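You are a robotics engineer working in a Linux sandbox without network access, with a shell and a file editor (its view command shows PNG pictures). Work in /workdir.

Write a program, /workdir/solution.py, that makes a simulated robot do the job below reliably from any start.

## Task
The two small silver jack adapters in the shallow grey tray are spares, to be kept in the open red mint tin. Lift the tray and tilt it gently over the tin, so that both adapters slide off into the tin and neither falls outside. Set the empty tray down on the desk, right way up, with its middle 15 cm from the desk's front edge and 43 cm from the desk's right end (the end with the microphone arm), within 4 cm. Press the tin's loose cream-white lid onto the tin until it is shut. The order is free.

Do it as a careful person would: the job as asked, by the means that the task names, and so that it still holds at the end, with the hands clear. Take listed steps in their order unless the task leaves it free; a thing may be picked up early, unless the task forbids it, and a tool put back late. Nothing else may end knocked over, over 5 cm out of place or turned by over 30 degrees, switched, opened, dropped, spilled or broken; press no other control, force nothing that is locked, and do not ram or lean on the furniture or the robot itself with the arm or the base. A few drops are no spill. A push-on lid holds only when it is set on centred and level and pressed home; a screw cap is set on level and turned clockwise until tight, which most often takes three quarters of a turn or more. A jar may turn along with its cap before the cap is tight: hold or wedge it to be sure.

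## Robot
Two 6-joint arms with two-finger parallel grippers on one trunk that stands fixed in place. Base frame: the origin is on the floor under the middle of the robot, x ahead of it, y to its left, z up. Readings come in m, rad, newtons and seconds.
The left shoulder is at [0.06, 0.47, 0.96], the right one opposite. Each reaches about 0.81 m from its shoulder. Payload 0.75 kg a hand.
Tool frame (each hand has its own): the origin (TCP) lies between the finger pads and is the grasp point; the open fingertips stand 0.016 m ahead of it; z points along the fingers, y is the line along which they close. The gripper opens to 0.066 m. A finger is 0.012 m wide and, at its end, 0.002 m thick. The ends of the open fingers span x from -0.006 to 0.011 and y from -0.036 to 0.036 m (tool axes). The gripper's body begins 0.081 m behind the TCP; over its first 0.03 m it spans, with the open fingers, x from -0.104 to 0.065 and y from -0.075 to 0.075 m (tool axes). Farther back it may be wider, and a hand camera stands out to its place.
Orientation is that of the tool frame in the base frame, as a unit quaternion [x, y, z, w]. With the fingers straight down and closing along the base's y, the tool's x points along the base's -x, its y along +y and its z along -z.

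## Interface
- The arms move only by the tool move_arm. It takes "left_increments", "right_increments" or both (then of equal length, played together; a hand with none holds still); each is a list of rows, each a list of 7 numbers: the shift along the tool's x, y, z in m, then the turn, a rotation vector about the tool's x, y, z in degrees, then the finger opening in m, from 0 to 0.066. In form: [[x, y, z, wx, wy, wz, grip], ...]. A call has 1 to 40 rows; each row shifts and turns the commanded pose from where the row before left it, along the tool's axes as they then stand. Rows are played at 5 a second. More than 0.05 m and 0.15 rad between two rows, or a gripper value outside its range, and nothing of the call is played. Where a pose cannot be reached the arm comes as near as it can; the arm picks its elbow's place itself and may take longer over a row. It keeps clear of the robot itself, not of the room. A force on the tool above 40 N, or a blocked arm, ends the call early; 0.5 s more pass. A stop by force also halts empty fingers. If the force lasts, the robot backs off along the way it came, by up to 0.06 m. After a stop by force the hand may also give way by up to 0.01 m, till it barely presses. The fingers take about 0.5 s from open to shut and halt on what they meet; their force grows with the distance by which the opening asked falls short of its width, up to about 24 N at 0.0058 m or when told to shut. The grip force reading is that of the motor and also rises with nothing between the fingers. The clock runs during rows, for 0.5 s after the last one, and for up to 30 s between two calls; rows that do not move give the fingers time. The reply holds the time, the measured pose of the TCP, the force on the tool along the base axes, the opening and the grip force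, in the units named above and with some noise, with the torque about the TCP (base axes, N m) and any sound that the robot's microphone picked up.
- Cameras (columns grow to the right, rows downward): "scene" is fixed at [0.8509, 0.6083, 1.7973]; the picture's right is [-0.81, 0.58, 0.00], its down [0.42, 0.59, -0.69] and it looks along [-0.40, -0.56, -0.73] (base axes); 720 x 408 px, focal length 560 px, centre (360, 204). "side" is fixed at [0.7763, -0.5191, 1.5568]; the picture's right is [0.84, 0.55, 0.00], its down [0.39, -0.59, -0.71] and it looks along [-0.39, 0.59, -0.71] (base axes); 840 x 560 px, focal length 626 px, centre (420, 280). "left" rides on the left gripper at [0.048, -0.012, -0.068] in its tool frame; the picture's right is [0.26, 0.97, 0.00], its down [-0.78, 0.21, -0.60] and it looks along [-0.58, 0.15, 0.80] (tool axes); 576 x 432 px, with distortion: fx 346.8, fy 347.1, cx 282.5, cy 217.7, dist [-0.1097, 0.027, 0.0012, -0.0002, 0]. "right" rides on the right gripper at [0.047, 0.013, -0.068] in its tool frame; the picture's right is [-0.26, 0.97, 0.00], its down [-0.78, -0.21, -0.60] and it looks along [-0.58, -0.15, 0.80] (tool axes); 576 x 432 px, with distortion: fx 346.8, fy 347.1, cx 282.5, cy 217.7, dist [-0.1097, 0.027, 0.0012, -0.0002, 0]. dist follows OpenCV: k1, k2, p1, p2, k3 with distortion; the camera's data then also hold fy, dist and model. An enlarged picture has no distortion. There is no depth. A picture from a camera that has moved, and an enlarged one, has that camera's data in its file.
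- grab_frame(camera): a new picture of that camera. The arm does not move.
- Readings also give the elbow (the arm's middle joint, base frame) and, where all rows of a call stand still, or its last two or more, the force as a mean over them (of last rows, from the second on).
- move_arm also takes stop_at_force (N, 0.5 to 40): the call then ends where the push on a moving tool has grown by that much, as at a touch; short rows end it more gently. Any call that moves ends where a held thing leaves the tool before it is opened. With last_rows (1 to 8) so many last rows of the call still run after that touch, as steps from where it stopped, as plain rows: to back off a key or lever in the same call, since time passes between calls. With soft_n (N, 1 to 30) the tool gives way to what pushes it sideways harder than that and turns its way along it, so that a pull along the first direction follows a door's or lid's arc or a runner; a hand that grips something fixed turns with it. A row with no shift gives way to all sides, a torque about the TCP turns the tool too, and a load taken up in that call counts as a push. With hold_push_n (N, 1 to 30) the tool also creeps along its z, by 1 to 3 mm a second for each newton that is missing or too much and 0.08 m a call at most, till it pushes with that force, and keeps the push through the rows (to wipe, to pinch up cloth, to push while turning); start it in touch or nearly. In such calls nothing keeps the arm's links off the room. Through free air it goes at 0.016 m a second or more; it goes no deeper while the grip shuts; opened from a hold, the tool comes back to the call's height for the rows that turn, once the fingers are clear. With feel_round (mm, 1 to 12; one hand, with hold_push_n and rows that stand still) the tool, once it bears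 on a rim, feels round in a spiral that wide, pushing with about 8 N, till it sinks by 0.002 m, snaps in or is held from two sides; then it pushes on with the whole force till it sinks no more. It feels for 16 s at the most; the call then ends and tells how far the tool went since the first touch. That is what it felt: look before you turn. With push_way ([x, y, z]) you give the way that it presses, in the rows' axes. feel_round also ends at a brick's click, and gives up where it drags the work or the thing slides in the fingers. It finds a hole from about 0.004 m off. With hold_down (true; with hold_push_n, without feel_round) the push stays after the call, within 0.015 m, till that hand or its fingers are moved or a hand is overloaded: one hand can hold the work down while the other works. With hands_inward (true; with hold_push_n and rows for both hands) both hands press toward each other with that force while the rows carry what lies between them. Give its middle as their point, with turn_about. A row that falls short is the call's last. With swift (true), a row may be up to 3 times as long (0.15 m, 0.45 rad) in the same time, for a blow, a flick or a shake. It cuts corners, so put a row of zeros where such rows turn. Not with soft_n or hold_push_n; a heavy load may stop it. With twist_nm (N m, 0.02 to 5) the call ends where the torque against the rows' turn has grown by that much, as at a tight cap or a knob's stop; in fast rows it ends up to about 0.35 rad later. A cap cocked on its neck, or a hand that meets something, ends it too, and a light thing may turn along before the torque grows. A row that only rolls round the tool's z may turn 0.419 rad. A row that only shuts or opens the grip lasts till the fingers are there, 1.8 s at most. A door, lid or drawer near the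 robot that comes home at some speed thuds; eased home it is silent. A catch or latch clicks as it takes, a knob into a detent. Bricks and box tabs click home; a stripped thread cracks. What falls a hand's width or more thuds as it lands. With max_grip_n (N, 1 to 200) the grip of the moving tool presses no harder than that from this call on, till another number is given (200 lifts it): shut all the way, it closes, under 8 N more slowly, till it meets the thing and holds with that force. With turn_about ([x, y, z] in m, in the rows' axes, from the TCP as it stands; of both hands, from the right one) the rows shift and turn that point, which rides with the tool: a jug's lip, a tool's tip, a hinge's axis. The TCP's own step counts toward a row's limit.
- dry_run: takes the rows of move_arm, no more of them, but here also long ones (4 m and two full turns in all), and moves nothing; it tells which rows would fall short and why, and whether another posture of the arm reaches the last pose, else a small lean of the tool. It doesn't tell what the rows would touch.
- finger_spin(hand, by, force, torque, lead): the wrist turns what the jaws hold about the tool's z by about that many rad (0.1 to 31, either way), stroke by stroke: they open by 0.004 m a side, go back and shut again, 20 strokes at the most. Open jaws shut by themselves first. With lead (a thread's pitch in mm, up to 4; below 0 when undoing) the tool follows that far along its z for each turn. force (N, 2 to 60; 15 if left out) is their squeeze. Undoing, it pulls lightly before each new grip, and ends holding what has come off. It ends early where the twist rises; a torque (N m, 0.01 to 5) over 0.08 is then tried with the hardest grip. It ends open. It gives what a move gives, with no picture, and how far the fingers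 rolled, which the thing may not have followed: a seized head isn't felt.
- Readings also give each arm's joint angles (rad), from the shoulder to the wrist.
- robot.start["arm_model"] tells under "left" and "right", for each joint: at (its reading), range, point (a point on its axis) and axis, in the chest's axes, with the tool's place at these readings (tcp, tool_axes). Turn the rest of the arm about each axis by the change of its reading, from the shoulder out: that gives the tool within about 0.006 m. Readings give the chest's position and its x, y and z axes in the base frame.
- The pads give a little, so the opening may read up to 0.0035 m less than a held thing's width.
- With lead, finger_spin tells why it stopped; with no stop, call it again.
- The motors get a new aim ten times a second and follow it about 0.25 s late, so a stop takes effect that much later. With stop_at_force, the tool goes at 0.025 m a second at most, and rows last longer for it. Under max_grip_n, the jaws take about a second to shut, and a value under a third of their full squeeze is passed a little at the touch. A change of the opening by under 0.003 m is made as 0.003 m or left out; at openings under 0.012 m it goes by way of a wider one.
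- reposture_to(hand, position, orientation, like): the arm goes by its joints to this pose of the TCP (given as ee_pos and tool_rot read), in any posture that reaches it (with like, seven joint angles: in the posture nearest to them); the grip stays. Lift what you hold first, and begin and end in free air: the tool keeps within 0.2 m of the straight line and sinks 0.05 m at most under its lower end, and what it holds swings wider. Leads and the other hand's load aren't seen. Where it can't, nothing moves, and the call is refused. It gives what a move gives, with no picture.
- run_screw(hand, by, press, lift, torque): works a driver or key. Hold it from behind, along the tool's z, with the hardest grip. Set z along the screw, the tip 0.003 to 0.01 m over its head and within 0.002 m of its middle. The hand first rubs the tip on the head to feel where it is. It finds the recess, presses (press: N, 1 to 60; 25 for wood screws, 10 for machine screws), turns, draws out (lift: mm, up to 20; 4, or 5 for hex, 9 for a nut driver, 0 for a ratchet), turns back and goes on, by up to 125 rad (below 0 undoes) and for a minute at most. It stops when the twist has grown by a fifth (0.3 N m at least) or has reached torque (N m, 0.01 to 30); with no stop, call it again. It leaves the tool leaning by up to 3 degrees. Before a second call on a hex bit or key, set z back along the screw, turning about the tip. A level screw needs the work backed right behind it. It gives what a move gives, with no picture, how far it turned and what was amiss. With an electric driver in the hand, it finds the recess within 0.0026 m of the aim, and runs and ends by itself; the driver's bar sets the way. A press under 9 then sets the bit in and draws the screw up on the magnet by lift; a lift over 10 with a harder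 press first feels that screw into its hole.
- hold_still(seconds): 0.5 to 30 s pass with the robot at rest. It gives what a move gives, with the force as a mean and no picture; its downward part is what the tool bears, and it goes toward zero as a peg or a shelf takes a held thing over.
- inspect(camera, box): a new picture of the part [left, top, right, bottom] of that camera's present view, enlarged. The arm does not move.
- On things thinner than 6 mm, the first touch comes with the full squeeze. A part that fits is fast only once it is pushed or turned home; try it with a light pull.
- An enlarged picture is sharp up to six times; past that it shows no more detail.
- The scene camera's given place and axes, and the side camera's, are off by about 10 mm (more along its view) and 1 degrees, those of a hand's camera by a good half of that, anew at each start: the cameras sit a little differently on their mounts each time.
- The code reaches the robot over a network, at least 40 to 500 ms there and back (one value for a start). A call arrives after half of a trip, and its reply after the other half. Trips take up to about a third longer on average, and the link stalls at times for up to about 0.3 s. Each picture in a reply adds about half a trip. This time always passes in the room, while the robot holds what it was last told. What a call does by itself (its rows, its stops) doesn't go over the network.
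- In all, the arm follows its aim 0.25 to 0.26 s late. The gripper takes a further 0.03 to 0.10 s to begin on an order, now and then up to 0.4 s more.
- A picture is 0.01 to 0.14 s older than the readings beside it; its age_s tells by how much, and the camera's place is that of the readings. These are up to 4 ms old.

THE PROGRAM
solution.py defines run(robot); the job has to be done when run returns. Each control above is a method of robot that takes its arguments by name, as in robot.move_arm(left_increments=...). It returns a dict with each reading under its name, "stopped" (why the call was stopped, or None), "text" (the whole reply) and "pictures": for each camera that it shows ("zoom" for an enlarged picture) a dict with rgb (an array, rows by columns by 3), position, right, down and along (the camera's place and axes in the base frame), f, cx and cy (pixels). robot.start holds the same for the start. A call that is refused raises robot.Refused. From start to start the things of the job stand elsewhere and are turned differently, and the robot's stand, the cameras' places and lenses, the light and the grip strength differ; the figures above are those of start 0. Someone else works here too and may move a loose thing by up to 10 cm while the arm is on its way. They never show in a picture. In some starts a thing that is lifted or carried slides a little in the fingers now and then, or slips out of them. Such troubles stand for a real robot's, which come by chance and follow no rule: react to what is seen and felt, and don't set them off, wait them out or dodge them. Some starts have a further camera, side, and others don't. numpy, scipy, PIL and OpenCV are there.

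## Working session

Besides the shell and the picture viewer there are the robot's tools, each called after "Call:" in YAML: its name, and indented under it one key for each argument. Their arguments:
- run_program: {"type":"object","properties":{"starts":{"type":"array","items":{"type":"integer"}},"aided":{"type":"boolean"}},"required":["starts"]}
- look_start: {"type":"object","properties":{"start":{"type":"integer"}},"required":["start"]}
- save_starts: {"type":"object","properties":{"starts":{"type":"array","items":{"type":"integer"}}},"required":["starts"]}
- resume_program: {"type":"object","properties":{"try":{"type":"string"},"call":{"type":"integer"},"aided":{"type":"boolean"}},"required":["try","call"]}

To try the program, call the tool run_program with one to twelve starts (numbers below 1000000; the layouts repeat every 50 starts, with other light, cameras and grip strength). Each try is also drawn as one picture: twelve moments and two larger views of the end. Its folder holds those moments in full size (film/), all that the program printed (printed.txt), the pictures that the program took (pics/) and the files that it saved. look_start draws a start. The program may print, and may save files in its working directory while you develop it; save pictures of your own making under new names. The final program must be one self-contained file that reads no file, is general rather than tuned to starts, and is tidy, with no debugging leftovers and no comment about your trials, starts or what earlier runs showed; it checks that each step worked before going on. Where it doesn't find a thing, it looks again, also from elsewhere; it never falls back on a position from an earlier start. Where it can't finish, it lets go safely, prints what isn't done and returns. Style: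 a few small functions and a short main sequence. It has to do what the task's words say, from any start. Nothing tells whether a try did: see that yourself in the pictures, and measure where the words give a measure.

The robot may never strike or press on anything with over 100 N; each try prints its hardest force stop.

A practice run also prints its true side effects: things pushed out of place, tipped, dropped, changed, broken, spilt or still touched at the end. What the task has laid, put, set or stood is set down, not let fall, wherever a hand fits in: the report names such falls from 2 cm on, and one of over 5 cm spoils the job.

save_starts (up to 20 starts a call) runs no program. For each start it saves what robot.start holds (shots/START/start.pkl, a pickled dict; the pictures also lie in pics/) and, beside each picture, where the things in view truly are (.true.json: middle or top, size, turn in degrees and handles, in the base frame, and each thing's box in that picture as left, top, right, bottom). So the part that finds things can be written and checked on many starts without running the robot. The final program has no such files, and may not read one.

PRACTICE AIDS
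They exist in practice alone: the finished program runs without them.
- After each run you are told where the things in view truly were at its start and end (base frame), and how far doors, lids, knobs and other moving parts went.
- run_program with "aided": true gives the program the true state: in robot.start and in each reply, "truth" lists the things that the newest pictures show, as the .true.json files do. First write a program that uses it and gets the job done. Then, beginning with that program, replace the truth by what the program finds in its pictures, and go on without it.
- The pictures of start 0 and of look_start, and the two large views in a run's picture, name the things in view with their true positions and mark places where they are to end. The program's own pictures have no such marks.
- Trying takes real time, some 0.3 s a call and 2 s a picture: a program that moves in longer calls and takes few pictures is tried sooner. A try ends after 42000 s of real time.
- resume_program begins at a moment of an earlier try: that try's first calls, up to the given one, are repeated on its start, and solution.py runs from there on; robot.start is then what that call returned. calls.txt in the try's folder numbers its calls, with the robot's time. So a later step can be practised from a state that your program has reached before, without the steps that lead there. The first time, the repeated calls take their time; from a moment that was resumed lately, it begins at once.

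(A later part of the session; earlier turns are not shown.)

```bash
cd /workdir; cat src/e_job.py
```

```text
# ---------------------------------------------------------------- the job

TRAY_GOAL = shift(0.15, 0.43)  # from the desk's front right corner
TRAY_TURN = turn('z', 65)  # how the tray is turned at its goal
WORK = turn('z', 85)  # how the tin is turned while it is filled and shut
POUR_GRASP = pinch(-(TRAY.length - TRAY_WALL) / 2, 0, TRAY_FLOOR + 0.012, -90, -25)
# Views of the desk: its front edge's angle above the camera's axis, and the way from its end.
DESK_VIEWS = ((28, 0.25), (30, 0.23), (26, 0.25), (32, 0.21),
              (28, 0.21), (24, 0.29), (34, 0.23), (30, 0.3))
TILTS = (65, 70, 78, 86, 93, 100, 107, 114, 120)  # the tray's rim holds the adapters back till late
LEANS = (10, 20, 30, 40, 50)
WALLS = (0, 90, 180, 270)
# A grasp near the middle keeps a thing from swinging. One near its end reaches farther, and lets
# the camera see past it.
MIDDLE, END = 0.007, 0.02


def cross_grasp(back, z, flip, lean, skew=0):
    """A grasp across the tin or its lid, some way back from its middle."""
    return turn('z', flip) @ pinch(-back, 0, z, skew, lean)


def wall_grasp(shape, thickness, z, wall, flip, lean):
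    """A pinch of the wall at the heading wall; on the tin past its middle, to clear the next."""
    across = shape.width if wall % 180 else shape.length
    past = 0.008 * np.sign(flip) if shape is TIN else 0
    return turn('z', wall) @ pinch((across - thickness) / 2, past, z, flip, lean)


def tipped(angle):
    """The tray tilted toward its lip (the wall at +y), with that at y = 0 and its foot at z = 0."""
    tray = turn('x', -angle)
    low = apply(tray, TRAY.hulls[0])[:, 2].min()
    lip = apply(tray, (0, TRAY.width / 2 - TRAY_WALL, TRAY.height))
    return shift(0, -lip[1], -low) @ tray


def pouring(angle, along=None):
    """The tray's pose in the tin's frame, with the adapter that is due to leave over the opening.

    The one farther from the lip comes to lie on the other and leaves first.
    """
    first, second = along or (0, 0)
    x = first + (second - first) * np.interp(angle, (100, 114), (0.2, 0.8))
    gap = np.interp(angle, (65, 86), (0.032, 0.015))
    return shift(-x, -0.011, TIN.height + gap) @ tipped(angle)


def pour_way(tray, tin, angle):
    """The tray's way from the desk to above the tin: tilted by the angle, and low up to the tin."""
    lip = tray @ inv(tipped(0))
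    beside = tin @ shift(-0.15, -0.011, (tray - tin)[2, 3]) @ tipped(angle)
    return [*(LIFT @ lip @ tipped(a) for a in (0, angle / 2, angle)),
            LIFT @ beside, shift(z=0.1) @ beside, tin @ pouring(angle)]


class Job(Handler):
    """The steps of the job. Each raises Trouble unless it worked, and may then be tried again."""

    def __init__(self, robot):
        super().__init__(robot)
        self.faults = Trouble, robot.Refused, ValueError, cv2.error  # a picture may be unusable
        self.goal = None  # the tray's
        self.along = None  # where the adapters were last seen in the tray
        self.tilted = False  # whether pouring has begun
        self.both_in = False  # whether both adapters have been seen in the tin

    @property
    def emptied(self):
        return self.tilted and self.along is None

    @property
    def lid_on_tin(self):
        return self.at['lid'][2, 3] > DESK + 0.03

    # ------------------------------------------------------------ finding the things

    def survey(self):
        """Calibrate the hands' cameras; find the tray and its goal, the lid and the tin."""
        for side, xs in (('right', (0.19, 0.23, 0.15)), ('left', (0.29, 0.25, 0.33))):
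            self.arms[side].calibrate(hand(x, -0.21 * SIGN[side], 1.08, -20, 5) for x in xs)
        self.search(self.arms['right'], TRAY, 0.25, shift(0.45, -0.13, DESK) @ TRAY_TURN)
        self.goal = self.measure_desk()
        self.front = shift(*self.goal[:3, 3]) @ shift(-0.15, 0.115)
        front, arm = self.front[0, 3], self.use('left')
        self.search(arm, LID, 0.2, shift(front + 0.1, 0.15, DESK))
        self.search(arm, TIN, 0.25, shift(front + 0.18, 0.05, DESK))
        self.examine(arm, LID)

    def view_desk(self, corner, pitch, aside, least, slack):
        """The tray and the desk's corner in one view, aimed by where the corner should be."""
        arm, x, y, height = self.use('right'), 0.1, corner[1, 3] + aside, 0.44
        ahead = height * np.tan(np.arctan2(corner[0, 3] - x, height) + np.radians(pitch))
        self.park(arm)
        arm.opening = 0
        arm.move(arm.aimed((x, y, DESK + height), (x + ahead, y, DESK)), rest=3)
        tray, picture = find(arm, TRAY, self.at['tray'], 0.14, least), arm.look()
        if abs(picture.height(tray) - picture.height(shift(z=DESK - 0.005))) > slack:
            raise Trouble('the tray is not seen at the height of the desk')
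        return tray, desk_corner(picture, tray)

    def measure_desk(self):
        """The tray's goal, from two views of the desk that agree and a close one of the tray."""
        corner, ways = shift(-0.16, -0.54) @ self.at['tray'], []
        for limits, view in product(((0.65, 0.013), (0.55, 0.022)), DESK_VIEWS):
            with suppress(Trouble):
                tray, corner = self.view_desk(corner, *view, *limits)
                way = (TRAY_GOAL - inv(corner) @ tray)[:2, 3]
                if any(norm(way - earlier) < 0.012 for earlier in ways):
                    return shift(*self.at['tray'][:2, 3] + way, DESK) @ TRAY_TURN
                self.examine_tray()
                ways.append(way)
        raise Trouble('the tray and the edges of the desk are not seen together')

    def examine_tray(self):
        """See from close by where the tray stands and what lies in it."""
        arm = self.use('right')
        T = facing(self.examine(arm, TRAY), TRAY_TURN)
        self.at['tray'] = facing(self.at['tray'], T)
        self.along = adapters_along(arm.look(TRAY, T, 0.005), T)

    # ------------------------------------------------------------ placing the tray and the tin

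    def tray_plans(self):
        """Ways to take the tray to its goal; best by a short wall, where no adapter rolls."""
        way = [LIFT @ LIFT @ self.goal, self.goal]
        for lean, wall, flip in product((20, 35, 50), WALLS, (90, -90)):
            grasp = wall_grasp(TRAY, TRAY_WALL, TRAY_FLOOR + 0.012, wall, flip, lean)
            yield Plan('right', grasp, TRAY_WALL, way, lean + wall % 180)

    def place_tray(self):
        """Shift the tray until it is seen at its goal."""
        for _ in range(4):
            self.examine_tray()
            miss = inv(self.goal) @ self.at['tray']
            if norm(miss[:2, 3]) < 0.022 and (self.emptied or abs(heading(miss)) < 12):
                return
            self.carry(TRAY, self.tray_plans, 0.01)
        raise Trouble('the tray does not get to its goal')

    def bother(self, tin):
        """How hard it is to fill and shut the tin at a pose: 0 at best, inf if impossible."""
        tin = facing(tin, WORK)
        lid = ON_TIN @ tin @ cross_grasp(END, 0.011, 180, 30)
        crowding = max(0.17 - apart(tin, self.at['tray']), 0.115 - apart(tin, self.at['lid']), 0)
        if abs(heading(tin) - heading(WORK)) > 12 or tin[0, 3] < 0.4 or crowding > 0.035:
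            return np.inf
        return (600 * crowding + self.strain('left', LIFT @ lid, lid)
                + self.strain('right', *(tin @ pouring(a) @ POUR_GRASP for a in TILTS[1::4])))

    def tin_plans(self):
        """Ways to take the tin, across it or else by a wall, to the place of least bother."""
        ys = sorted(np.arange(-0.1, 0.07, 0.01), key=abs)
        places = [shift(x, y, DESK) @ WORK for x in (0.43, 0.455) for y in ys]
        bother, work = min(((self.bother(T), T) for T in places), key=lambda pair: pair[0])
        goals = work, work @ turn('z', 180)
        for skew, lean, side, goal in product((0, 12, -12), LEANS, SIGN, goals):
            way, cost = [LIFT @ goal, goal], lean + 2 * abs(skew) + bother
            for back, flip in product((MIDDLE, END), (0, 180)):
                grasp = cross_grasp(back, 0.052, flip, lean, skew)
                yield Plan(side, grasp, TIN.width, way, cost + 20 * (back == END))
            for wall, flip in product(WALLS, (90 + skew, -90 + skew)):
                grasp = wall_grasp(TIN, TIN_WALL, 0.062, wall, flip, lean)
                yield Plan(side, grasp, TIN_WALL, way, cost + 60)

    def ready_tin(self):
        """Bring the tin to where both arms reach it well."""
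        for _ in range(4):
            if self.bother(self.at['tin']) < 25:
                self.examine(self.use('left'), TIN)
                if self.bother(self.at['tin']) < 25 and self.choose(LID, self.lid_plans()):
                    return
            self.carry(TIN, self.tin_plans)
        raise Trouble('the tin does not get to a good place')

    # ------------------------------------------------------------ pouring

    def pour_plans(self):
        """The one way to take the tray for pouring."""
        tray, tin = self.at['tray'], facing(self.at['tin'], WORK)
        return [Plan('right', POUR_GRASP, TRAY_WALL, pour_way(tray, tin, TILTS[0]))]

    def pour(self):
        """Tilt the tray over the tin and set it down again."""
        self.ready_tin()
        arm, tin = self.use('right'), facing(self.at['tin'], WORK)
        arm.move(arm.viewpoint(tin @ shift(z=TIN.height / 2)), rest=2)
        tin = level(find(arm, TIN, tin, 0.06))
        _, home = self.take(TRAY, self.pour_plans)
        self.tilted = True
        tin, grasp = self.tilt_tray(home, shift(z=(home - tin)[2, 3] + 0.01) @ tin)
        tin = shift(z=0.02) @ tin
        way = tin @ pouring(TILTS[-1], self.along), *pour_way(home, tin, 90)[::-1]
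        arm.follow(*(T @ grasp for T in way))
        arm.put(home @ grasp)

    def adapter_plans(self, place):
        """Ways to take an adapter from the desk to a place."""
        for lean, flip, goal in product(LEANS[:3], (0, 180), (place, place @ turn('z', 180))):
            grasp = turn('z', flip) @ pinch(0, 0, 0.011, 0, lean)
            yield Plan('right', grasp, ADAPTER.width, [LIFT @ goal, goal], lean)

    def gather(self):
        """Lay adapters that have fallen on the desk back into the tray, side by side."""
        arm = self.use('right')
        for _ in range(2):
            try:
                self.search(arm, ADAPTER, 0.25, self.at['tray'], self.at['tin'])
                self.examine(arm, ADAPTER)
            except Trouble:
                return
            self.examine_tray()
            place = self.at['tray'] @ shift(np.clip(np.mean(self.along or 0), -0.04, 0.04))
            self.carry(ADAPTER, partial(self.adapter_plans, place))

    def fill_tin(self):
        """Pour until both adapters are seen in the tin, or none is left on the tray or the desk."""
        if self.tilted:
            self.gather()
            self.place_tray()  # that frees an adapter which leans on it
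            self.gather()
        self.place_tray()
        if not self.emptied:
            self.pour()
            self.examine_tray()
            self.both_in = self.emptied and self.look_into_tin()
            if not self.both_in:
                raise Trouble('the adapters are not both seen in the tin')

    def watch_tin(self, angle):
        """The tin as the left camera sees it from where a tray with that tilt is not edge-on."""
        arm, near = self.arms['left'], facing(self.at['tin'], WORK)
        eye = (0.24, 0.15, 0.24) if angle < 90 else (0.19, 0.2, 0.21)
        arm.move(arm.aimed(apply(near, eye), apply(near, (0, -0.025, 0.155))), rest=2)
        tin = find(arm, TIN, near, 0.05)
        if apart(tin, near) > 0.03:
            raise Trouble('the tin has been moved')
        return tin

    def tilt_tray(self, home, tin):
        """Tilt the held tray step by step, each time until the left camera sees it in its place.

        Returns the tin's pose and the grasp on the tray as they then hold for the right arm.
        """
        arm, grasp = self.arms['right'], POUR_GRASP
        self.watch_tin(TILTS[0])
        arm.lift()
        arm.follow(*(T @ grasp for T in pour_way(home, tin, TILTS[0])[1:]))
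        for angle in TILTS:
            aim, span = pouring(angle, self.along), 0.03 if angle < 75 else 0.015
            for tolerance in (0.008, 0.01, 0.012, 0.015):
                arm.nudge(tin @ aim @ grasp, speed=0.05 if angle < 80 else 0.025)
                arm.settle(tin @ aim @ grasp, within=0.003)
                seen = self.watch_tin(angle)
                guess = seen @ inv(tin) @ arm.pose @ inv(grasp)
                tray = inv(seen) @ sight(self.arms['left'], TILTED_TRAY, guess, 0.3, span,
                                         turns=(-10, 0, 10, 20), axis='x')
                tin = shift(*(arm.pose - tin @ tray @ grasp)[:3, 3]) @ tin
                grasp = inv(tin @ tray) @ arm.pose
                if norm((tray - aim)[:3, 3]) < tolerance:
                    break
            else:
                raise Trouble('the tray does not get to its place over the tin')
        return tin, grasp

    def look_into_tin(self):
        """Whether both adapters are seen in the tin from straight above."""
        tin = self.at['tin']
        arm, yaw = (self.use('right'), 0) if tin[1, 3] < 0.02 else (self.use('left'), 180)
        view, both = arm.viewpoint(tin @ shift(z=TIN.height / 2)), False
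        arm.opening = OPEN
        arm.move(view, rest=0)
        for aside in (0, 0.01, -0.01):
            camera = shift(*tin[:3, 3] + (aside, 0, 0.22)) @ turn('z', yaw) @ turn('x', 180)
            above = camera @ inv(arm.mount)
            if not both and stretch(arm.side, view, above) < np.inf:
                arm.move(above)
                arm.settle(above, 0.004, 0.01)
                arm.move(rest=2)
                with suppress(Trouble):
                    tin = sight(arm, TIN, tin, 0.5, 0.025)
                    both = holds_two(arm.look(TIN, tin), tin)
        arm.move(view, rest=0)
        return both

    # ------------------------------------------------------------ shutting the tin

    def lid_plans(self):
        """Ways to take the lid, from the desk or from the tin, to above the tin."""
        above = LIFT @ (self.at['lid'] if self.lid_on_tin else ON_TIN @ self.at['tin'])
        risen = shift(z=(above - self.at['lid'])[2, 3]) @ self.at['lid']
        for lean, flip in product(LEANS, (0, 180)):
            goal = facing(above, WORK) @ turn('z', 180 + flip)
            yield Plan('left', cross_grasp(END, 0.011, flip, lean), LID.width, [risen, goal], lean)

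    def set_lid(self, plan, T):
        """Set the held lid on the tin, steered by the camera's view of both. Returns its pose."""
        arm, sunk = self.arms['left'], shift(z=(T - self.at['lid'])[2, 3])
        grasp = inv(sight(arm, HELD_LID, arm.pose @ inv(plan.grasp), 0.3, 0.008)) @ arm.pose
        tin, span = sunk @ plan.way[-1] @ inv(LIFT @ ON_TIN), 0.025
        backed_off = tin @ ON_TIN @ shift(z=0.008) @ grasp @ shift(z=-0.02)
        arm.follow(sunk @ plan.way[0] @ grasp, backed_off)
        for _ in range(5):
            arm.move(rest=2)
            lid = sight(arm, HELD_LID, arm.pose @ inv(grasp), 0.3, 0.006)
            tin = sight(arm, SHADED_TIN, tin, 0.4, span, hidden=apply(lid, AROUND_LID))
            grasp, span = inv(lid) @ arm.pose, 0.008
            goal = tin @ ON_TIN @ shift(z=0.016) @ grasp
            miss = inv(goal @ inv(grasp)) @ lid
            if norm(miss[:2, 3]) < 0.0012 and miss[2, 3] < 0.006 and abs(heading(miss)) < 1.5:
                break
            arm.settle(goal, 0.001, 0.004)
        self.note(TIN, facing(tin, self.at['tin']), self.at['tin'])
        self.at['lid'] = ON_TIN @ self.at['tin']
        goal = shift(0, 0.001, -0.016) @ goal  # the arm creeps outward as it sinks
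        return arm.put(goal, within=0.0015) @ inv(grasp)

    def press_lid(self, lid):
        """Press on the lid's middle with the shut fingers."""
        arm = self.arms['left']
        arm.set_fingers(0)
        top = shift(*lid[:3, 3]) @ pinch(0, 0, LID.height + 0.011, -55, 25)
        arm.touch_down(top)
        arm.press()
        arm.settle(LIFT @ top, 0.005, 0.008)

    def shut_tin(self):
        """Set the lid on the tin and press until it snaps; one that lifts the tin is shut."""
        if not self.lid_on_tin:
            self.ready_tin()
            self.both_in = self.both_in or self.look_into_tin()
        self.homes.setdefault('tin', ('left', self.at['tin']))
        plan, T = self.take(LID, self.lid_plans)
        arm = self.arms['left']
        standing = arm.look()
        arm.lift()
        self.ear.shut = self.lid_on_tin and red_unchanged(standing, arm.look()) > 0.8
        if self.ear.shut:
            arm.put(T @ plan.grasp)
        else:
            self.press_lid(self.set_lid(plan, T))
        if not self.ear.shut:
            raise Trouble('the lid is not heard to snap home')

    def return_plans(self, seen):
        """Ways to take the shut tin to its first place, or else a little short of it or turned.

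        Failing those, the tin is only turned the way it stood, so that it can be grasped anew.
        """
        home = ON_TIN @ reread(self.homes['tin'][1], seen, self.at['lid'])
        swing = heading(inv(self.at['lid']) @ home)
        for side in SIGN:
            inward = (shoulder(side) - home[:3, 3])[:2]
            goals = [(shift(*short * inward / norm(inward)) @ home @ turn('z', angle),
                      2000 * short + 3 * abs(angle))
                     for short in (0, 0.012, 0.024, 0.034) for angle in (0, 10, -10, 20, -20)]
            goals += [(self.at['lid'] @ turn('z', swing / parts), 250 * parts)
                      for parts in (1, 2) if abs(swing) > 25 * parts]
            for (goal, cost), back, flip, lean in product(goals, (MIDDLE, END), (0, 180), LEANS):
                grasp = cross_grasp(back, 0.0001 * (lean - 30), flip, lean)  # on the lid's sides
                cost += lean + 20 * (back == END)
                yield Plan(side, grasp, LID.width, [LIFT @ goal, goal], cost)

    def tin_at_home(self, distance, angle):
        """Whether the shut tin stands near its first place, for the arm that saw it there."""
        side, home = self.homes['tin']
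        self.examine(self.use(side), LID)
        miss = inv(ON_TIN @ home) @ facing(self.at['lid'], home)
        return norm(miss[:3, 3]) < distance and abs(heading(miss)) < angle

    def return_tin(self):
        """Put the shut tin back where it stood, or as near to that as an arm reaches."""
        for limits in ((0.02, 12), (0.042, 25), (0.042, 25), (0.048, 28)):
            if not self.ear.shut:
                self.shut_tin()
            if self.tin_at_home(*limits):
                return
            self.carry(LID, partial(self.return_plans, self.at['lid']), 0.015)
        raise Trouble('the tin does not get back to its place')

    # ------------------------------------------------------------ trouble

    def attempt(self, step, tries=10):
        """Do a step; after trouble, let go safely and try it anew."""
        for _ in range(tries):
            try:
                step()
                return True
            except self.faults as trouble:
                print(f'Trouble: {trouble}.')
                self.clear()
        return False

    def clear(self):
        """Free both hands and take them off the desk."""
        for arm in self.arms.values():
            for _ in range(3):
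                with suppress(*self.faults):
                    arm.let_go()
                    self.park(arm)
                    break


def run(robot):
    job = Job(robot)
    steps = [(job.survey, 'finding the things'),
             (job.fill_tin, 'pouring the adapters into the tin'),
             (job.place_tray, 'setting the tray down at its goal'),
             (job.shut_tin, 'shutting the tin'),
             (job.return_tin, 'putting the tin back with its lid shut')]
    try:
        while steps and job.attempt(steps[0][0]):
            steps.pop(0)
    finally:
        job.clear()
    if steps:
        print(f'Not done: {", ".join(name for _, name in steps)}.')
    elif job.both_in:
        print('The job is done.')
    else:
        print('All steps are done, but the adapters could not both be made out in the tin.')
```

```bash
cd /workdir; cat src/d_steps.py
```

```text
# ---------------------------------------------------------------- handling things

DESK = 0.8  # the height of its top, roughly; each grasp and each setting down feels for it
ON_TIN = shift(z=TIN.height)
PARK = {'left': hand(0.24, 0.3, 1.02, -40, 10), 'right': hand(0.22, -0.28, 0.97, 40, 15)}
HAND_BODY = np.array([*product((-0.04, 0.04), (-0.075, 0.075), (-0.081, -0.11)),
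                      *product((-0.104, 0.07), (-0.04, 0.04), (-0.07, -0.13))])
# The microphone hangs here, as seen from the front edge of the desk (Handler.front).
MICROPHONE = np.linspace((0.175, -0.16, 0.378), (0.208, -0.078, 0.455), 5)
# The views of a search: how far the camera and its aim are shifted toward the other arm's side.
SEARCH_VIEWS = (0, 0), (0, 0.12), (-0.1, 0), (0, -0.12), (0.06, 0)
# A way to move a thing: the arm, its pose in the thing's frame, the width between its fingers,
# the poses that the thing is to pass, and a cost for ranking.
Plan = namedtuple('Plan', 'side grasp width way cost', defaults=[0])


def sight(arm, shape, guess, least, span=0.02, **options):
    """A thing's pose from an enlarged picture of the place where it should be."""
    T, seen = fit(arm.look(shape, guess, span + 0.01), shape, guess, span, **options)
    if seen < least:
        raise Trouble(f'the {shape.name} is not seen where it should be')
    return T


def find(arm, shape, near, radius, least=0.55):
    """A thing's pose, if it stands upright within a radius of near and in the camera's view."""
    picture = arm.look()
    if shape is ADAPTER:
        return spot_adapter(picture, near, radius)
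    turns = range(0, 180, 10) if shape is TIN else (-5, 0, 5)
    for guess in (*spots(picture, shape, near, radius), near):
        wary = shape is LID and apart(guess, near) > 0.035  # other things are white too
        with suppress(Trouble):
            T = sight(arm, shape, guess, 0.72 if wary else least, 0.025, turns=turns, shown=1)
            standing = tilt(T) < 15 and abs((T - near)[2, 3]) < 0.05
            if standing and (not wary or reddish_below(arm.look(LID, T, 0.035), T)):
                return facing(T, near)
    raise Trouble(f'the {shape.name} is not seen standing near its place')


def close_in(arm, shape, T, grasp):
    """Lower the open fingers round a tall thing, after a last look. Returns the pose it saw."""
    above = shift(z=0.03) @ grasp
    arm.settle(T @ above, height=0.006)
    arm.move(rest=2)
    with suppress(Trouble):
        T = sight(arm, shape, T, 0.5, 0.006, sway=0.02)
    arm.low = True
    arm.settle(T @ above, height=0.006)
    arm.settle(T @ grasp)
    if (arm.pose - T @ grasp)[2, 3] > 0.01:
        raise Trouble(f'a finger has landed on the {shape.name}')
    return T


class Handler:
    """Finds, grasps and carries things with the two arms."""

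    def __init__(self, robot):
        self.ear = Ear()
        self.arms = {side: Arm(robot, side, self.ear) for side in SIGN}
        self.at = {}  # where each thing was last seen
        self.homes = {}  # which arm first took each thing, and from where
        self.front = frame()  # on the desk's front edge, once that has been measured

    def note(self, shape, T, like):
        """Keep a seen pose, set level at the height of another."""
        self.at[shape.name] = shift(z=(like - T)[2, 3]) @ level(T)

    def park(self, arm):
        """Take an empty hand up and back, beside the desk's things."""
        if not np.allclose(arm.command, PARK[arm.side]):
            arm.opening = OPEN
            if arm.command[2, 3] < 0.92:
                arm.move(arm.viewpoint(shift(*arm.command[:2, 3], DESK + 0.02)), rest=0)
            arm.move(PARK[arm.side])

    def use(self, side):
        """An arm, once the other one is out of its way."""
        self.park(self.arms['left' if side == 'right' else 'right'])
        return self.arms[side]

    def search(self, arm, shape, radius, *places):
        """Look for a thing round some places, from above the robot and from several sides."""
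        arm.opening, sign = OPEN, SIGN[arm.side]
        for (aside, pan), near in product(SEARCH_VIEWS, places):
            eye = 0.12, sign * (min(sign * near[1, 3], -0.07) + aside), 1.15
            arm.move(arm.aimed(eye, near[:3, 3] + (0, sign * pan, 0)), rest=2)
            with suppress(Trouble):
                T = find(arm, shape, near, radius)
                if T[0, 3] > self.front[0, 3] - 0.015:  # else it is something below the desk
                    return self.note(shape, T, near)
        raise Trouble(f'the {shape.name} is not found')

    def examine(self, arm, shape):
        """A thing's pose as an arm sees it from close by; it is searched for if it is gone."""
        arm.opening = OPEN
        for _ in range(3):
            near = self.at[shape.name]
            arm.move(arm.viewpoint(near @ shift(z=shape.height / 2)), rest=2)
            try:
                T = find(arm, shape, near, 0.14)
            except Trouble:
                on_tin = [ON_TIN @ self.at['tin']] if shape is LID else []
                self.search(arm, shape, 0.25, shift(z=DESK - near[2, 3]) @ near, *on_tin)
                continue
            self.note(shape, T, near)
            if apart(T, near) < 0.05:
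                return T
        raise Trouble(f'the {shape.name} is not seen from close by')

    def strain(self, side, *poses):
        """Like stretch, and inf too if the arm would meet the desk, its shelf or its gear."""
        x, y, z = np.vstack([apply(inv(self.front) @ T, HAND_BODY) for T in poses]).T
        floor = np.select([x > 0.378, y > 0.43, x > 0.28], [0.18, 0.095, 0.06], 0.03)
        limb = np.vstack([forearm(side, T) for T in poses])
        gap = cdist(limb, apply(self.front, MICROPHONE)).min()
        if np.any(z < floor) or gap < 0.085:
            return np.inf
        return stretch(side, *poses) + 1000 * (max(x.max() - 0.355, 0) + max(0.1 - gap, 0))

    def grazes_tin(self, T):
        """Whether the hand's body comes close to the tin at a tool pose."""
        x, y, z = apply(inv(self.at['tin']) @ T, HAND_BODY).T
        return np.any((np.hypot(x, y) < 0.055) & (z < TIN.height + 0.02))

    def choose(self, shape, plans):
        """The easiest of the plans, or None if none can be carried out."""
        T, best, least = self.at[shape.name], None, np.inf
        for plan in sorted(plans, key=lambda plan: plan.cost):
            if plan.cost < least:
                poses = [P @ plan.grasp for P in (T, LIFT @ T, *plan.way)]
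                view = self.arms[plan.side].viewpoint(T)
                cost = (plan.cost + 200 * self.grazes_tin(poses[0])
                        + 2 * self.strain(plan.side, view, hover(poses[0]), *poses))
                if cost < least:
                    best, least = plan, cost
        return best

    def confirm(self, shape, plans):
        """An arm's easiest plan once it has seen the thing from close by, and the pose it saw."""
        first = self.choose(shape, plans()) or next(iter(plans()))
        for side in dict.fromkeys(plan.side for plan in (first, *plans())):
            T = self.examine(self.use(side), shape)
            plan = self.choose(shape, (plan for plan in plans() if plan.side == side))
            if plan:
                return plan, T
        raise Trouble(f'the {shape.name} is out of reach')

    def take(self, shape, plans):
        """Grasp a thing by the easiest plan. Returns that and the pose it was seen in."""
        plan, T = self.confirm(shape, plans)
        arm = self.arms[plan.side]
        arm.opening = min(plan.width + 0.028, OPEN)
        if shape is ADAPTER:
            arm.move(hover(T @ plan.grasp) @ shift(0.03), rest=2)
            with suppress(Trouble):
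                T = find(arm, shape, T, 0.03)
        else:
            arm.move(hover(T @ plan.grasp), rest=2)
            T = sight(arm, shape, T, 0.35, 0.015, sway=0.02)
        if (self.at[shape.name] @ plan.grasp)[2, 3] < DESK + 0.04:
            arm.touch_down(shift(z=DESK - T[2, 3]) @ T @ plan.grasp)
            T = shift(z=(arm.pose - T @ plan.grasp)[2, 3]) @ T
        else:
            T = close_in(arm, shape, T, plan.grasp)
        arm.grip(plan.width)
        self.homes.setdefault(shape.name, (plan.side, self.at[shape.name]))
        return plan, T

    def carry(self, shape, plans, height=0.025):
        """Move a thing low over the desk. If it slips out, it is looked for below the hand."""
        plan, T = self.take(shape, plans)
        arm, start, goal = self.arms[plan.side], self.at[shape.name], plan.way[-1]
        T = shift(*(goal - T)[:2, 3]) @ T @ turn('z', heading(goal) - heading(start))
        end = shift(z=height) @ T @ plan.grasp
        try:
            arm.lift(height)
            slack = between(arm.pose, end, 0.015)[0]  # or the tool rises till the shoulder follows
            arm.follow(slack, end)
            arm.put(T @ plan.grasp)
        except Trouble:
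            if not arm.holding:
                self.note(shape, arm.pose @ inv(plan.grasp), start)
            raise
        self.at[shape.name] = goal
```

```bash
cd /workdir; cat src/c_arm.py; cat src/a_geometry.py
```

```text
# ---------------------------------------------------------------- moving an arm

OPEN = 0.066
LIFT = shift(z=0.025)  # things are carried low, so that a slip does no harm
SIGN = {'left': -1, 'right': 1}
STRAIGHT = 49  # the elbow's angle below which the arm is hard to steer
# How far at least each joint's command leads it while its angle falls, and while it rises.
FRICTION = np.array([[-0.05, -1.7, -0.3, 0, -0.1, 0], [0.1, 0.5, 0.3, 0, 0.1, 0]])


def shoulder(side):
    return np.array([0.06, -0.47 * SIGN[side], 0.96])


def tool_pose(side, q):
    """The tool pose of six joint angles."""
    return (shift(*shoulder(side)) @ turn('z', q[0]) @ turn('y', q[1]) @ shift(0.0596, 0, 0.3)
            @ turn('y', q[2]) @ shift(z=0.3) @ turn('z', q[3]) @ turn('y', q[4])
            @ turn('z', q[5]) @ shift(z=0.2))


def joint_angles(side, T):
    """The joint angles of a tool pose, with the elbow up and the wrist bent down."""
    wrist = apply(T, (0, 0, -0.2)) - shoulder(side)
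    upper, offset = np.hypot(0.0596, 0.3), np.arctan2(0.0596, 0.3)
    bend = np.arccos(np.clip((wrist @ wrist - upper ** 2 - 0.09) / (0.6 * upper), -1, 1))
    lift = (np.arctan2(norm(wrist[:2]), wrist[2]) - offset
            - np.arctan2(0.3 * np.sin(bend), upper + 0.3 * np.cos(bend)))
    arm = np.degrees([np.arctan2(wrist[1], wrist[0]), lift, bend + offset])
    M = (turn('z', arm[0]) @ turn('y', arm[1] + arm[2])).T @ T
    return np.r_[arm, np.degrees([np.arctan2(M[1, 2], M[0, 2]), np.arccos(np.clip(M[2, 2], -1, 1)),
                                  np.arctan2(M[2, 1], -M[2, 0])])]


def forearm(side, T):
    """Points along the forearm and the wrist at a tool pose."""
    q = joint_angles(side, T)
    elbow = apply(turn('z', q[0]) @ turn('y', q[1]), (0.0596, 0, 0.3)) + shoulder(side)
    wrist, palm = apply(T, [(0, 0, -0.2), (0, 0, -0.1)])
    return np.r_[np.linspace(elbow, wrist, 12), np.linspace(wrist, palm, 4)]


def stretch(side, *poses):
    """A cost for a straight elbow on a way through the poses; inf if they are out of range."""
    way = [poses[0]] + [T for A, B in zip(poses, poses[1:]) for T in between(A, B, 0.04)]
    q = np.array([joint_angles(side, T) for T in way])
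    inside = (q > [-160, -95, 37, -160, 14, -160]) & (q < [160, 66, 170, 160, 120, 160])
    if inside.all() and np.all(np.abs(np.diff(q, axis=0)) < 60):
        return max(62 - q[:, 2].min(), 0) + 3 * max(STRAIGHT - q[:, 2].min(), 0)
    return np.inf


class Ear:
    """Follows the lid by its sounds: it snaps home and pops loose."""

    def __init__(self):
        self.shut = False

    def listen(self, reading):
        for sound in re.findall('snap|pop', reading['text'].partition('heard:')[2]):
            self.shut = sound == 'snap'


class Arm:
    """One arm with its gripper and its camera."""

    def __init__(self, robot, side, ear):
        self.robot, self.side, self.ear, self.reading = robot, side, ear, robot.start
        self.command, self.opening = self.pose, OPEN
        self.trail = []  # the poses through which the held thing has been carried
        self.low = False  # whether the fingers are down among the things
        self.lens = Picture(robot.start['pictures'][side])
        self.mount = self.given_mount = inv(self.pose) @ self.lens.pose

    @property
    def pose(self):
        return frame(Rotation.from_quat(self.reading[self.side + '_tool_rot']).as_matrix(),
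                     self.reading[self.side + '_ee_pos'])

    @property
    def width(self):
        return self.reading[self.side + '_width']

    @property
    def push(self):
        """The upward force on the tool."""
        return self.reading[self.side + '_contact_force'][2]

    @property
    def joints(self):
        return joint_angles(self.side, self.pose)

    @property
    def lag(self):
        """How far each joint trails its command; the shoulder's lag grows as the tool rests."""
        return joint_angles(self.side, self.command) - self.joints

    @property
    def holding(self):
        return bool(self.trail) and self.width > 0.001

    def play(self, way, rest):
        """Command the poses of a way, then rest for some rows. Returns why it stopped early."""
        rows, shut = [], self.ear.shut
        for T in way:
            step, self.command = inv(self.command) @ T, T
            rows.append([*step[:3, 3], *np.degrees(rotation_vector(step)), self.opening])
        rows = np.array(rows + [[0] * 6 + [self.opening]] * rest).tolist()
        for k in range(0, len(rows), 40):
            self.reading = self.robot.move_arm(**{self.side + '_increments': rows[k:k + 40]})
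            self.ear.listen(self.reading)
            if self.reading['stopped']:
                self.command = self.pose
                return self.reading['stopped']
            if 'out of reach' in self.reading['text']:
                self.anchor()
                break
        return 'made the lid pop loose' if shut and not self.ear.shut else None

    def anchor(self):
        """Command the present pose anew, since the robot has cut a move short."""
        self.command, side = self.pose, self.side
        with suppress(self.robot.Refused):
            self.reading = self.robot.reposture_to(
                hand=side, position=self.reading[side + '_ee_pos'],
                orientation=self.reading[side + '_tool_rot'],
                like=self.reading[side + '_joint angles'])

    def move(self, goal=None, speed=0.12, rest=1):
        """Move in a straight line. With a straight elbow, friction alone can read as a blow."""
        for _ in range(3):
            stop = self.play([] if goal is None else between(self.command, goal, speed / 5), rest)
            if not stop:
                return
            if 'force' not in stop or self.joints[2] > STRAIGHT:
                break
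        raise Trouble(f'the {self.side} arm has {stop}')

    def nudge(self, goal, speed=0.06):
        """Move to a goal nearby, commanding beyond it what the joints lose to sag and friction."""
        aim, lag = joint_angles(self.side, goal), self.lag
        lag = np.where(aim < self.joints - 0.12, np.minimum(lag, FRICTION[0]), lag)
        lag = np.where(aim > self.joints + 0.12, np.maximum(lag, FRICTION[1]), lag)
        self.move(tool_pose(self.side, aim + lag), speed=speed, rest=0)

    def follow(self, *poses):
        """Carry what the hand holds through the poses, and remember them for the way back."""
        for pose in poses:
            self.nudge(pose, speed=0.08)
            self.trail.append(pose)

    def settle(self, goal, within=0.0015, height=0.003):
        """Nudge the tool until it is read at the goal, or bears on something above it."""
        for _ in range(6):
            rise = (goal - self.pose)[2, 3]
            if (apart(goal, self.pose) < within and abs(rise) < height
                    and norm(rotation_vector(inv(self.pose) @ goal)) < 0.01 + 7 * within):
                break
            if rise < 0 and self.lag[1] > 2:
                break
            self.nudge(goal)

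    def sink(self, line, step):
        """Nudge the tool a step down the vertical through a pose. Returns how far it went."""
        height = self.pose[2, 3]
        self.nudge(shift(z=height - step - line[2, 3]) @ line)
        return height - self.pose[2, 3]

    def touch_down(self, goal, within=0.0015):
        """Come down on a goal whose height is roughly known, until the tool rests lightly."""
        self.low, sunk = True, []
        self.settle(shift(z=0.017) @ goal, within, height=0.005)
        while self.pose[2, 3] > goal[2, 3] - 0.03 and len(sunk) < 20:
            sunk.append(self.sink(goal, 0.004))
            early = max((self.pose - goal)[2, 3] - 0.006, 0)  # friction stalls it too
            stalled = len(sunk) > 1 and sum(sunk[-2:]) < 0.003 and self.lag[1] > 1.15 + 60 * early
            if stalled or self.push > 22:
                eased = self.joints + self.lag * 0.8 / max(self.lag[1], 0.8)
                return self.move(tool_pose(self.side, eased), rest=0)
        raise Trouble(f'the {self.side} hand feels nothing to rest on')

    def press(self):
        """Push straight down on what the tool rests on; less hard once that has snapped home."""
        command, pose = self.command, self.pose
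        with suppress(Trouble):  # a stop by force is a full press too
            for _ in range(10):
                if self.push < (20 if self.ear.shut else 32):
                    self.sink(pose, 0.008)
            self.move(rest=2)
            self.move(command, speed=0.06, rest=0)

    def set_fingers(self, opening):
        self.opening = opening
        self.move(rest=4)

    def grip(self, width):
        """Shut the fingers on a thing of a known width."""
        self.low = True
        self.set_fingers(0)
        if self.width > width + 0.002:  # a finger sticks on what it rests on
            self.nudge(shift(z=0.002) @ self.pose)
            self.move(rest=4)
        if not 0.88 * width - 0.001 < self.width < 1.08 * width + 0.003:
            raise Trouble(f'the {self.side} hand has missed its grasp')
        self.trail = [self.pose]

    def lift(self, height=0.025):
        self.settle(shift(z=height) @ self.pose, within=0.005, height=0.005)
        self.move()

    def put(self, goal, within=0.004):
        """Set down what the hand holds and withdraw. Returns the pose in which it let go."""
        self.touch_down(goal, within)
        rest, self.trail = self.pose, []
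        self.set_fingers(min(self.width + 0.025, OPEN))
        self.settle(shift(z=0.03) @ rest, within=0.004, height=0.008)
        self.move(hover(rest))
        self.low = False
        return rest

    def let_go(self):
        """Take what the hand holds back the way it came and set it down; lift an empty hand."""
        if self.holding:
            for pose in [self.pose, *self.trail[::-1]]:
                self.nudge(LIFT @ pose, speed=0.08)
            self.put(self.trail[0])
        elif self.low and self.pose[2, 3] < 0.95:
            self.set_fingers(min(self.width + 0.025, OPEN))
            self.nudge(hover(self.pose))
        self.trail, self.low = [], False

    def look(self, shape=None, at=None, margin=0.02):
        """A picture from the hand's camera: all of its view, or enlarged on a shape at a pose."""
        if shape is None:
            data = self.robot.grab_frame(camera=self.side)['pictures'][self.side]
        else:
            self.lens.pose = self.pose @ self.mount
            pixels, size = self.lens.project(apply(at, shape.hulls[0])), self.lens.rgb.shape[1::-1]
            half = (np.ptp(pixels, axis=0) / 2 + margin * self.lens.scale(at)) / size
            half = np.multiply(size, np.clip(half.max(), 0.09, 0.5))
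            middle = np.clip((pixels.min(0) + pixels.max(0)) / 2, half, size - half)
            box = [int(x) for x in (*(middle - half), *(middle + half))]
            data = self.robot.inspect(camera=self.side, box=box)['pictures']['zoom']
        picture = Picture(data)
        picture.pose = picture.pose @ inv(self.given_mount) @ self.mount
        return picture

    def calibrate(self, poses):
        """Find how the camera truly sits on the hand, from the open fingers in its picture."""
        self.opening = OPEN
        for pose in poses:
            self.move(pose, rest=2)
            picture = self.look()
            tool, seen = fit_fingers(picture, self.pose, self.width)
            if seen > 0.7:
                self.mount = inv(tool) @ picture.pose
                return
        raise Trouble(f'the {self.side} camera does not make out its fingers')

    def viewpoint(self, T):
        """The pose from which the camera sees a thing from close by, clear of the fingers."""
        x, y, _ = T[:3, 3] - shoulder(self.side)
        lean = np.interp(np.hypot(x, y), (0.66, 0.78), (20, 35))
        tool = hand(0, 0, 0, np.degrees(np.arctan2(y, x)), lean)
        return shift(*(T[:3, 3] - apply(tool @ self.mount, (0, -0.035, 0.24)))) @ tool

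    def aimed(self, eye, target):
        """The pose that puts the camera at eye, with the target in the middle of its picture."""
        x, y, z = np.subtract(target, eye)
        camera = (shift(*eye) @ turn('z', np.degrees(np.arctan2(y, x)))
                  @ turn('y', np.degrees(np.arctan2(np.hypot(x, y), z))) @ turn('z', 90))
        return camera @ inv(self.mount)


"""Pour two jack adapters from a tray into a tin, set the tray down and shut the tin.

The arms' readings are some degrees off, so each grasp, the pouring and the lid are steered by
what the hands' cameras see of the things themselves. The main sequence is run, at the end.

Poses are 4 x 4 matrices in the base frame, lengths are in metres and angles in degrees.
A thing's frame lies in the middle of its underside, with x along its length.
"""
import re
from collections import namedtuple
from contextlib import suppress
from functools import partial
from itertools import product

import cv2
import numpy as np
from numpy.linalg import inv, norm
from scipy.ndimage import binary_opening, gaussian_filter1d
from scipy.spatial.distance import cdist
from scipy.spatial.transform import Rotation


class Trouble(Exception):
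    """A step did not work."""


# ---------------------------------------------------------------- poses

def frame(rotation=np.eye(3), position=(0, 0, 0)):
    T = np.eye(4)
    T[:3, :3], T[:3, 3] = rotation, position
    return T


def shift(x=0.0, y=0.0, z=0.0):
    return frame(position=(x, y, z))


def turn(axis, degrees):
    i, j = {'x': (1, 2), 'y': (2, 0), 'z': (0, 1)}[axis]
    c, s, T = np.cos(np.radians(degrees)), np.sin(np.radians(degrees)), np.eye(4)
    T[i, i], T[i, j], T[j, i], T[j, j] = c, -s, s, c
    return T


def twist(vector):
    """The pose of a shift and a rotation vector (rad), given as six numbers."""
    return frame(Rotation.from_rotvec(vector[3:]).as_matrix(), vector[:3])


def apply(T, points):
    return np.asarray(points) @ T[:3, :3].T + T[:3, 3]


def rotation_vector(T):
    return Rotation.from_matrix(T[:3, :3]).as_rotvec()


def heading(T):
    return np.degrees(np.arctan2(T[1, 0], T[0, 0]))


def tilt(T):
    return np.degrees(np.arccos(min(T[2, 2], 1)))


def level(T):
    """A pose with its tilt taken out."""
    return shift(*T[:3, 3]) @ turn('z', heading(T))


def apart(A, B):
    """The level distance between two poses."""
    return norm((A - B)[:2, 3])


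def facing(T, like):
    """T or T turned by half a turn, whichever heads more like the other pose."""
    return T if T[:2, 0] @ like[:2, 0] >= 0 else T @ turn('z', 180)


def reread(goal, before, now):
    """A goal shifted by the gap between two readings of a thing, unless that has been moved."""
    return shift(*(now - before)[:3, 3]) @ goal if apart(before, now) < 0.045 else goal


def hand(x, y, z, yaw=0, lean=0):
    """A tool pose with the fingers down, their tips leaning toward the heading yaw."""
    return shift(x, y, z) @ turn('z', yaw) @ turn('y', 180 - lean)


def pinch(x, y, z, yaw, lean):
    """Like hand, for the point between the pads' ends."""
    return hand(x, y, z, yaw, lean) @ shift(z=-0.012)


def hover(T):
    """The tool pose from which a grasp is begun and to which the hand withdraws."""
    return shift(z=0.035) @ T @ shift(z=-0.02)


def between(A, B, stride):
    """Poses from A (left out) to B, at most a stride apart; a radian counts as 0.22 m."""
    way, swing = (B - A)[:3, 3], rotation_vector(inv(A) @ B)
    count = int(max(norm(way), 0.22 * norm(swing)) / stride) + 1
    return [shift(*way * t) @ A @ twist(np.r_[0, 0, 0, swing * t])
            for t in np.arange(1, count + 1) / count]
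```

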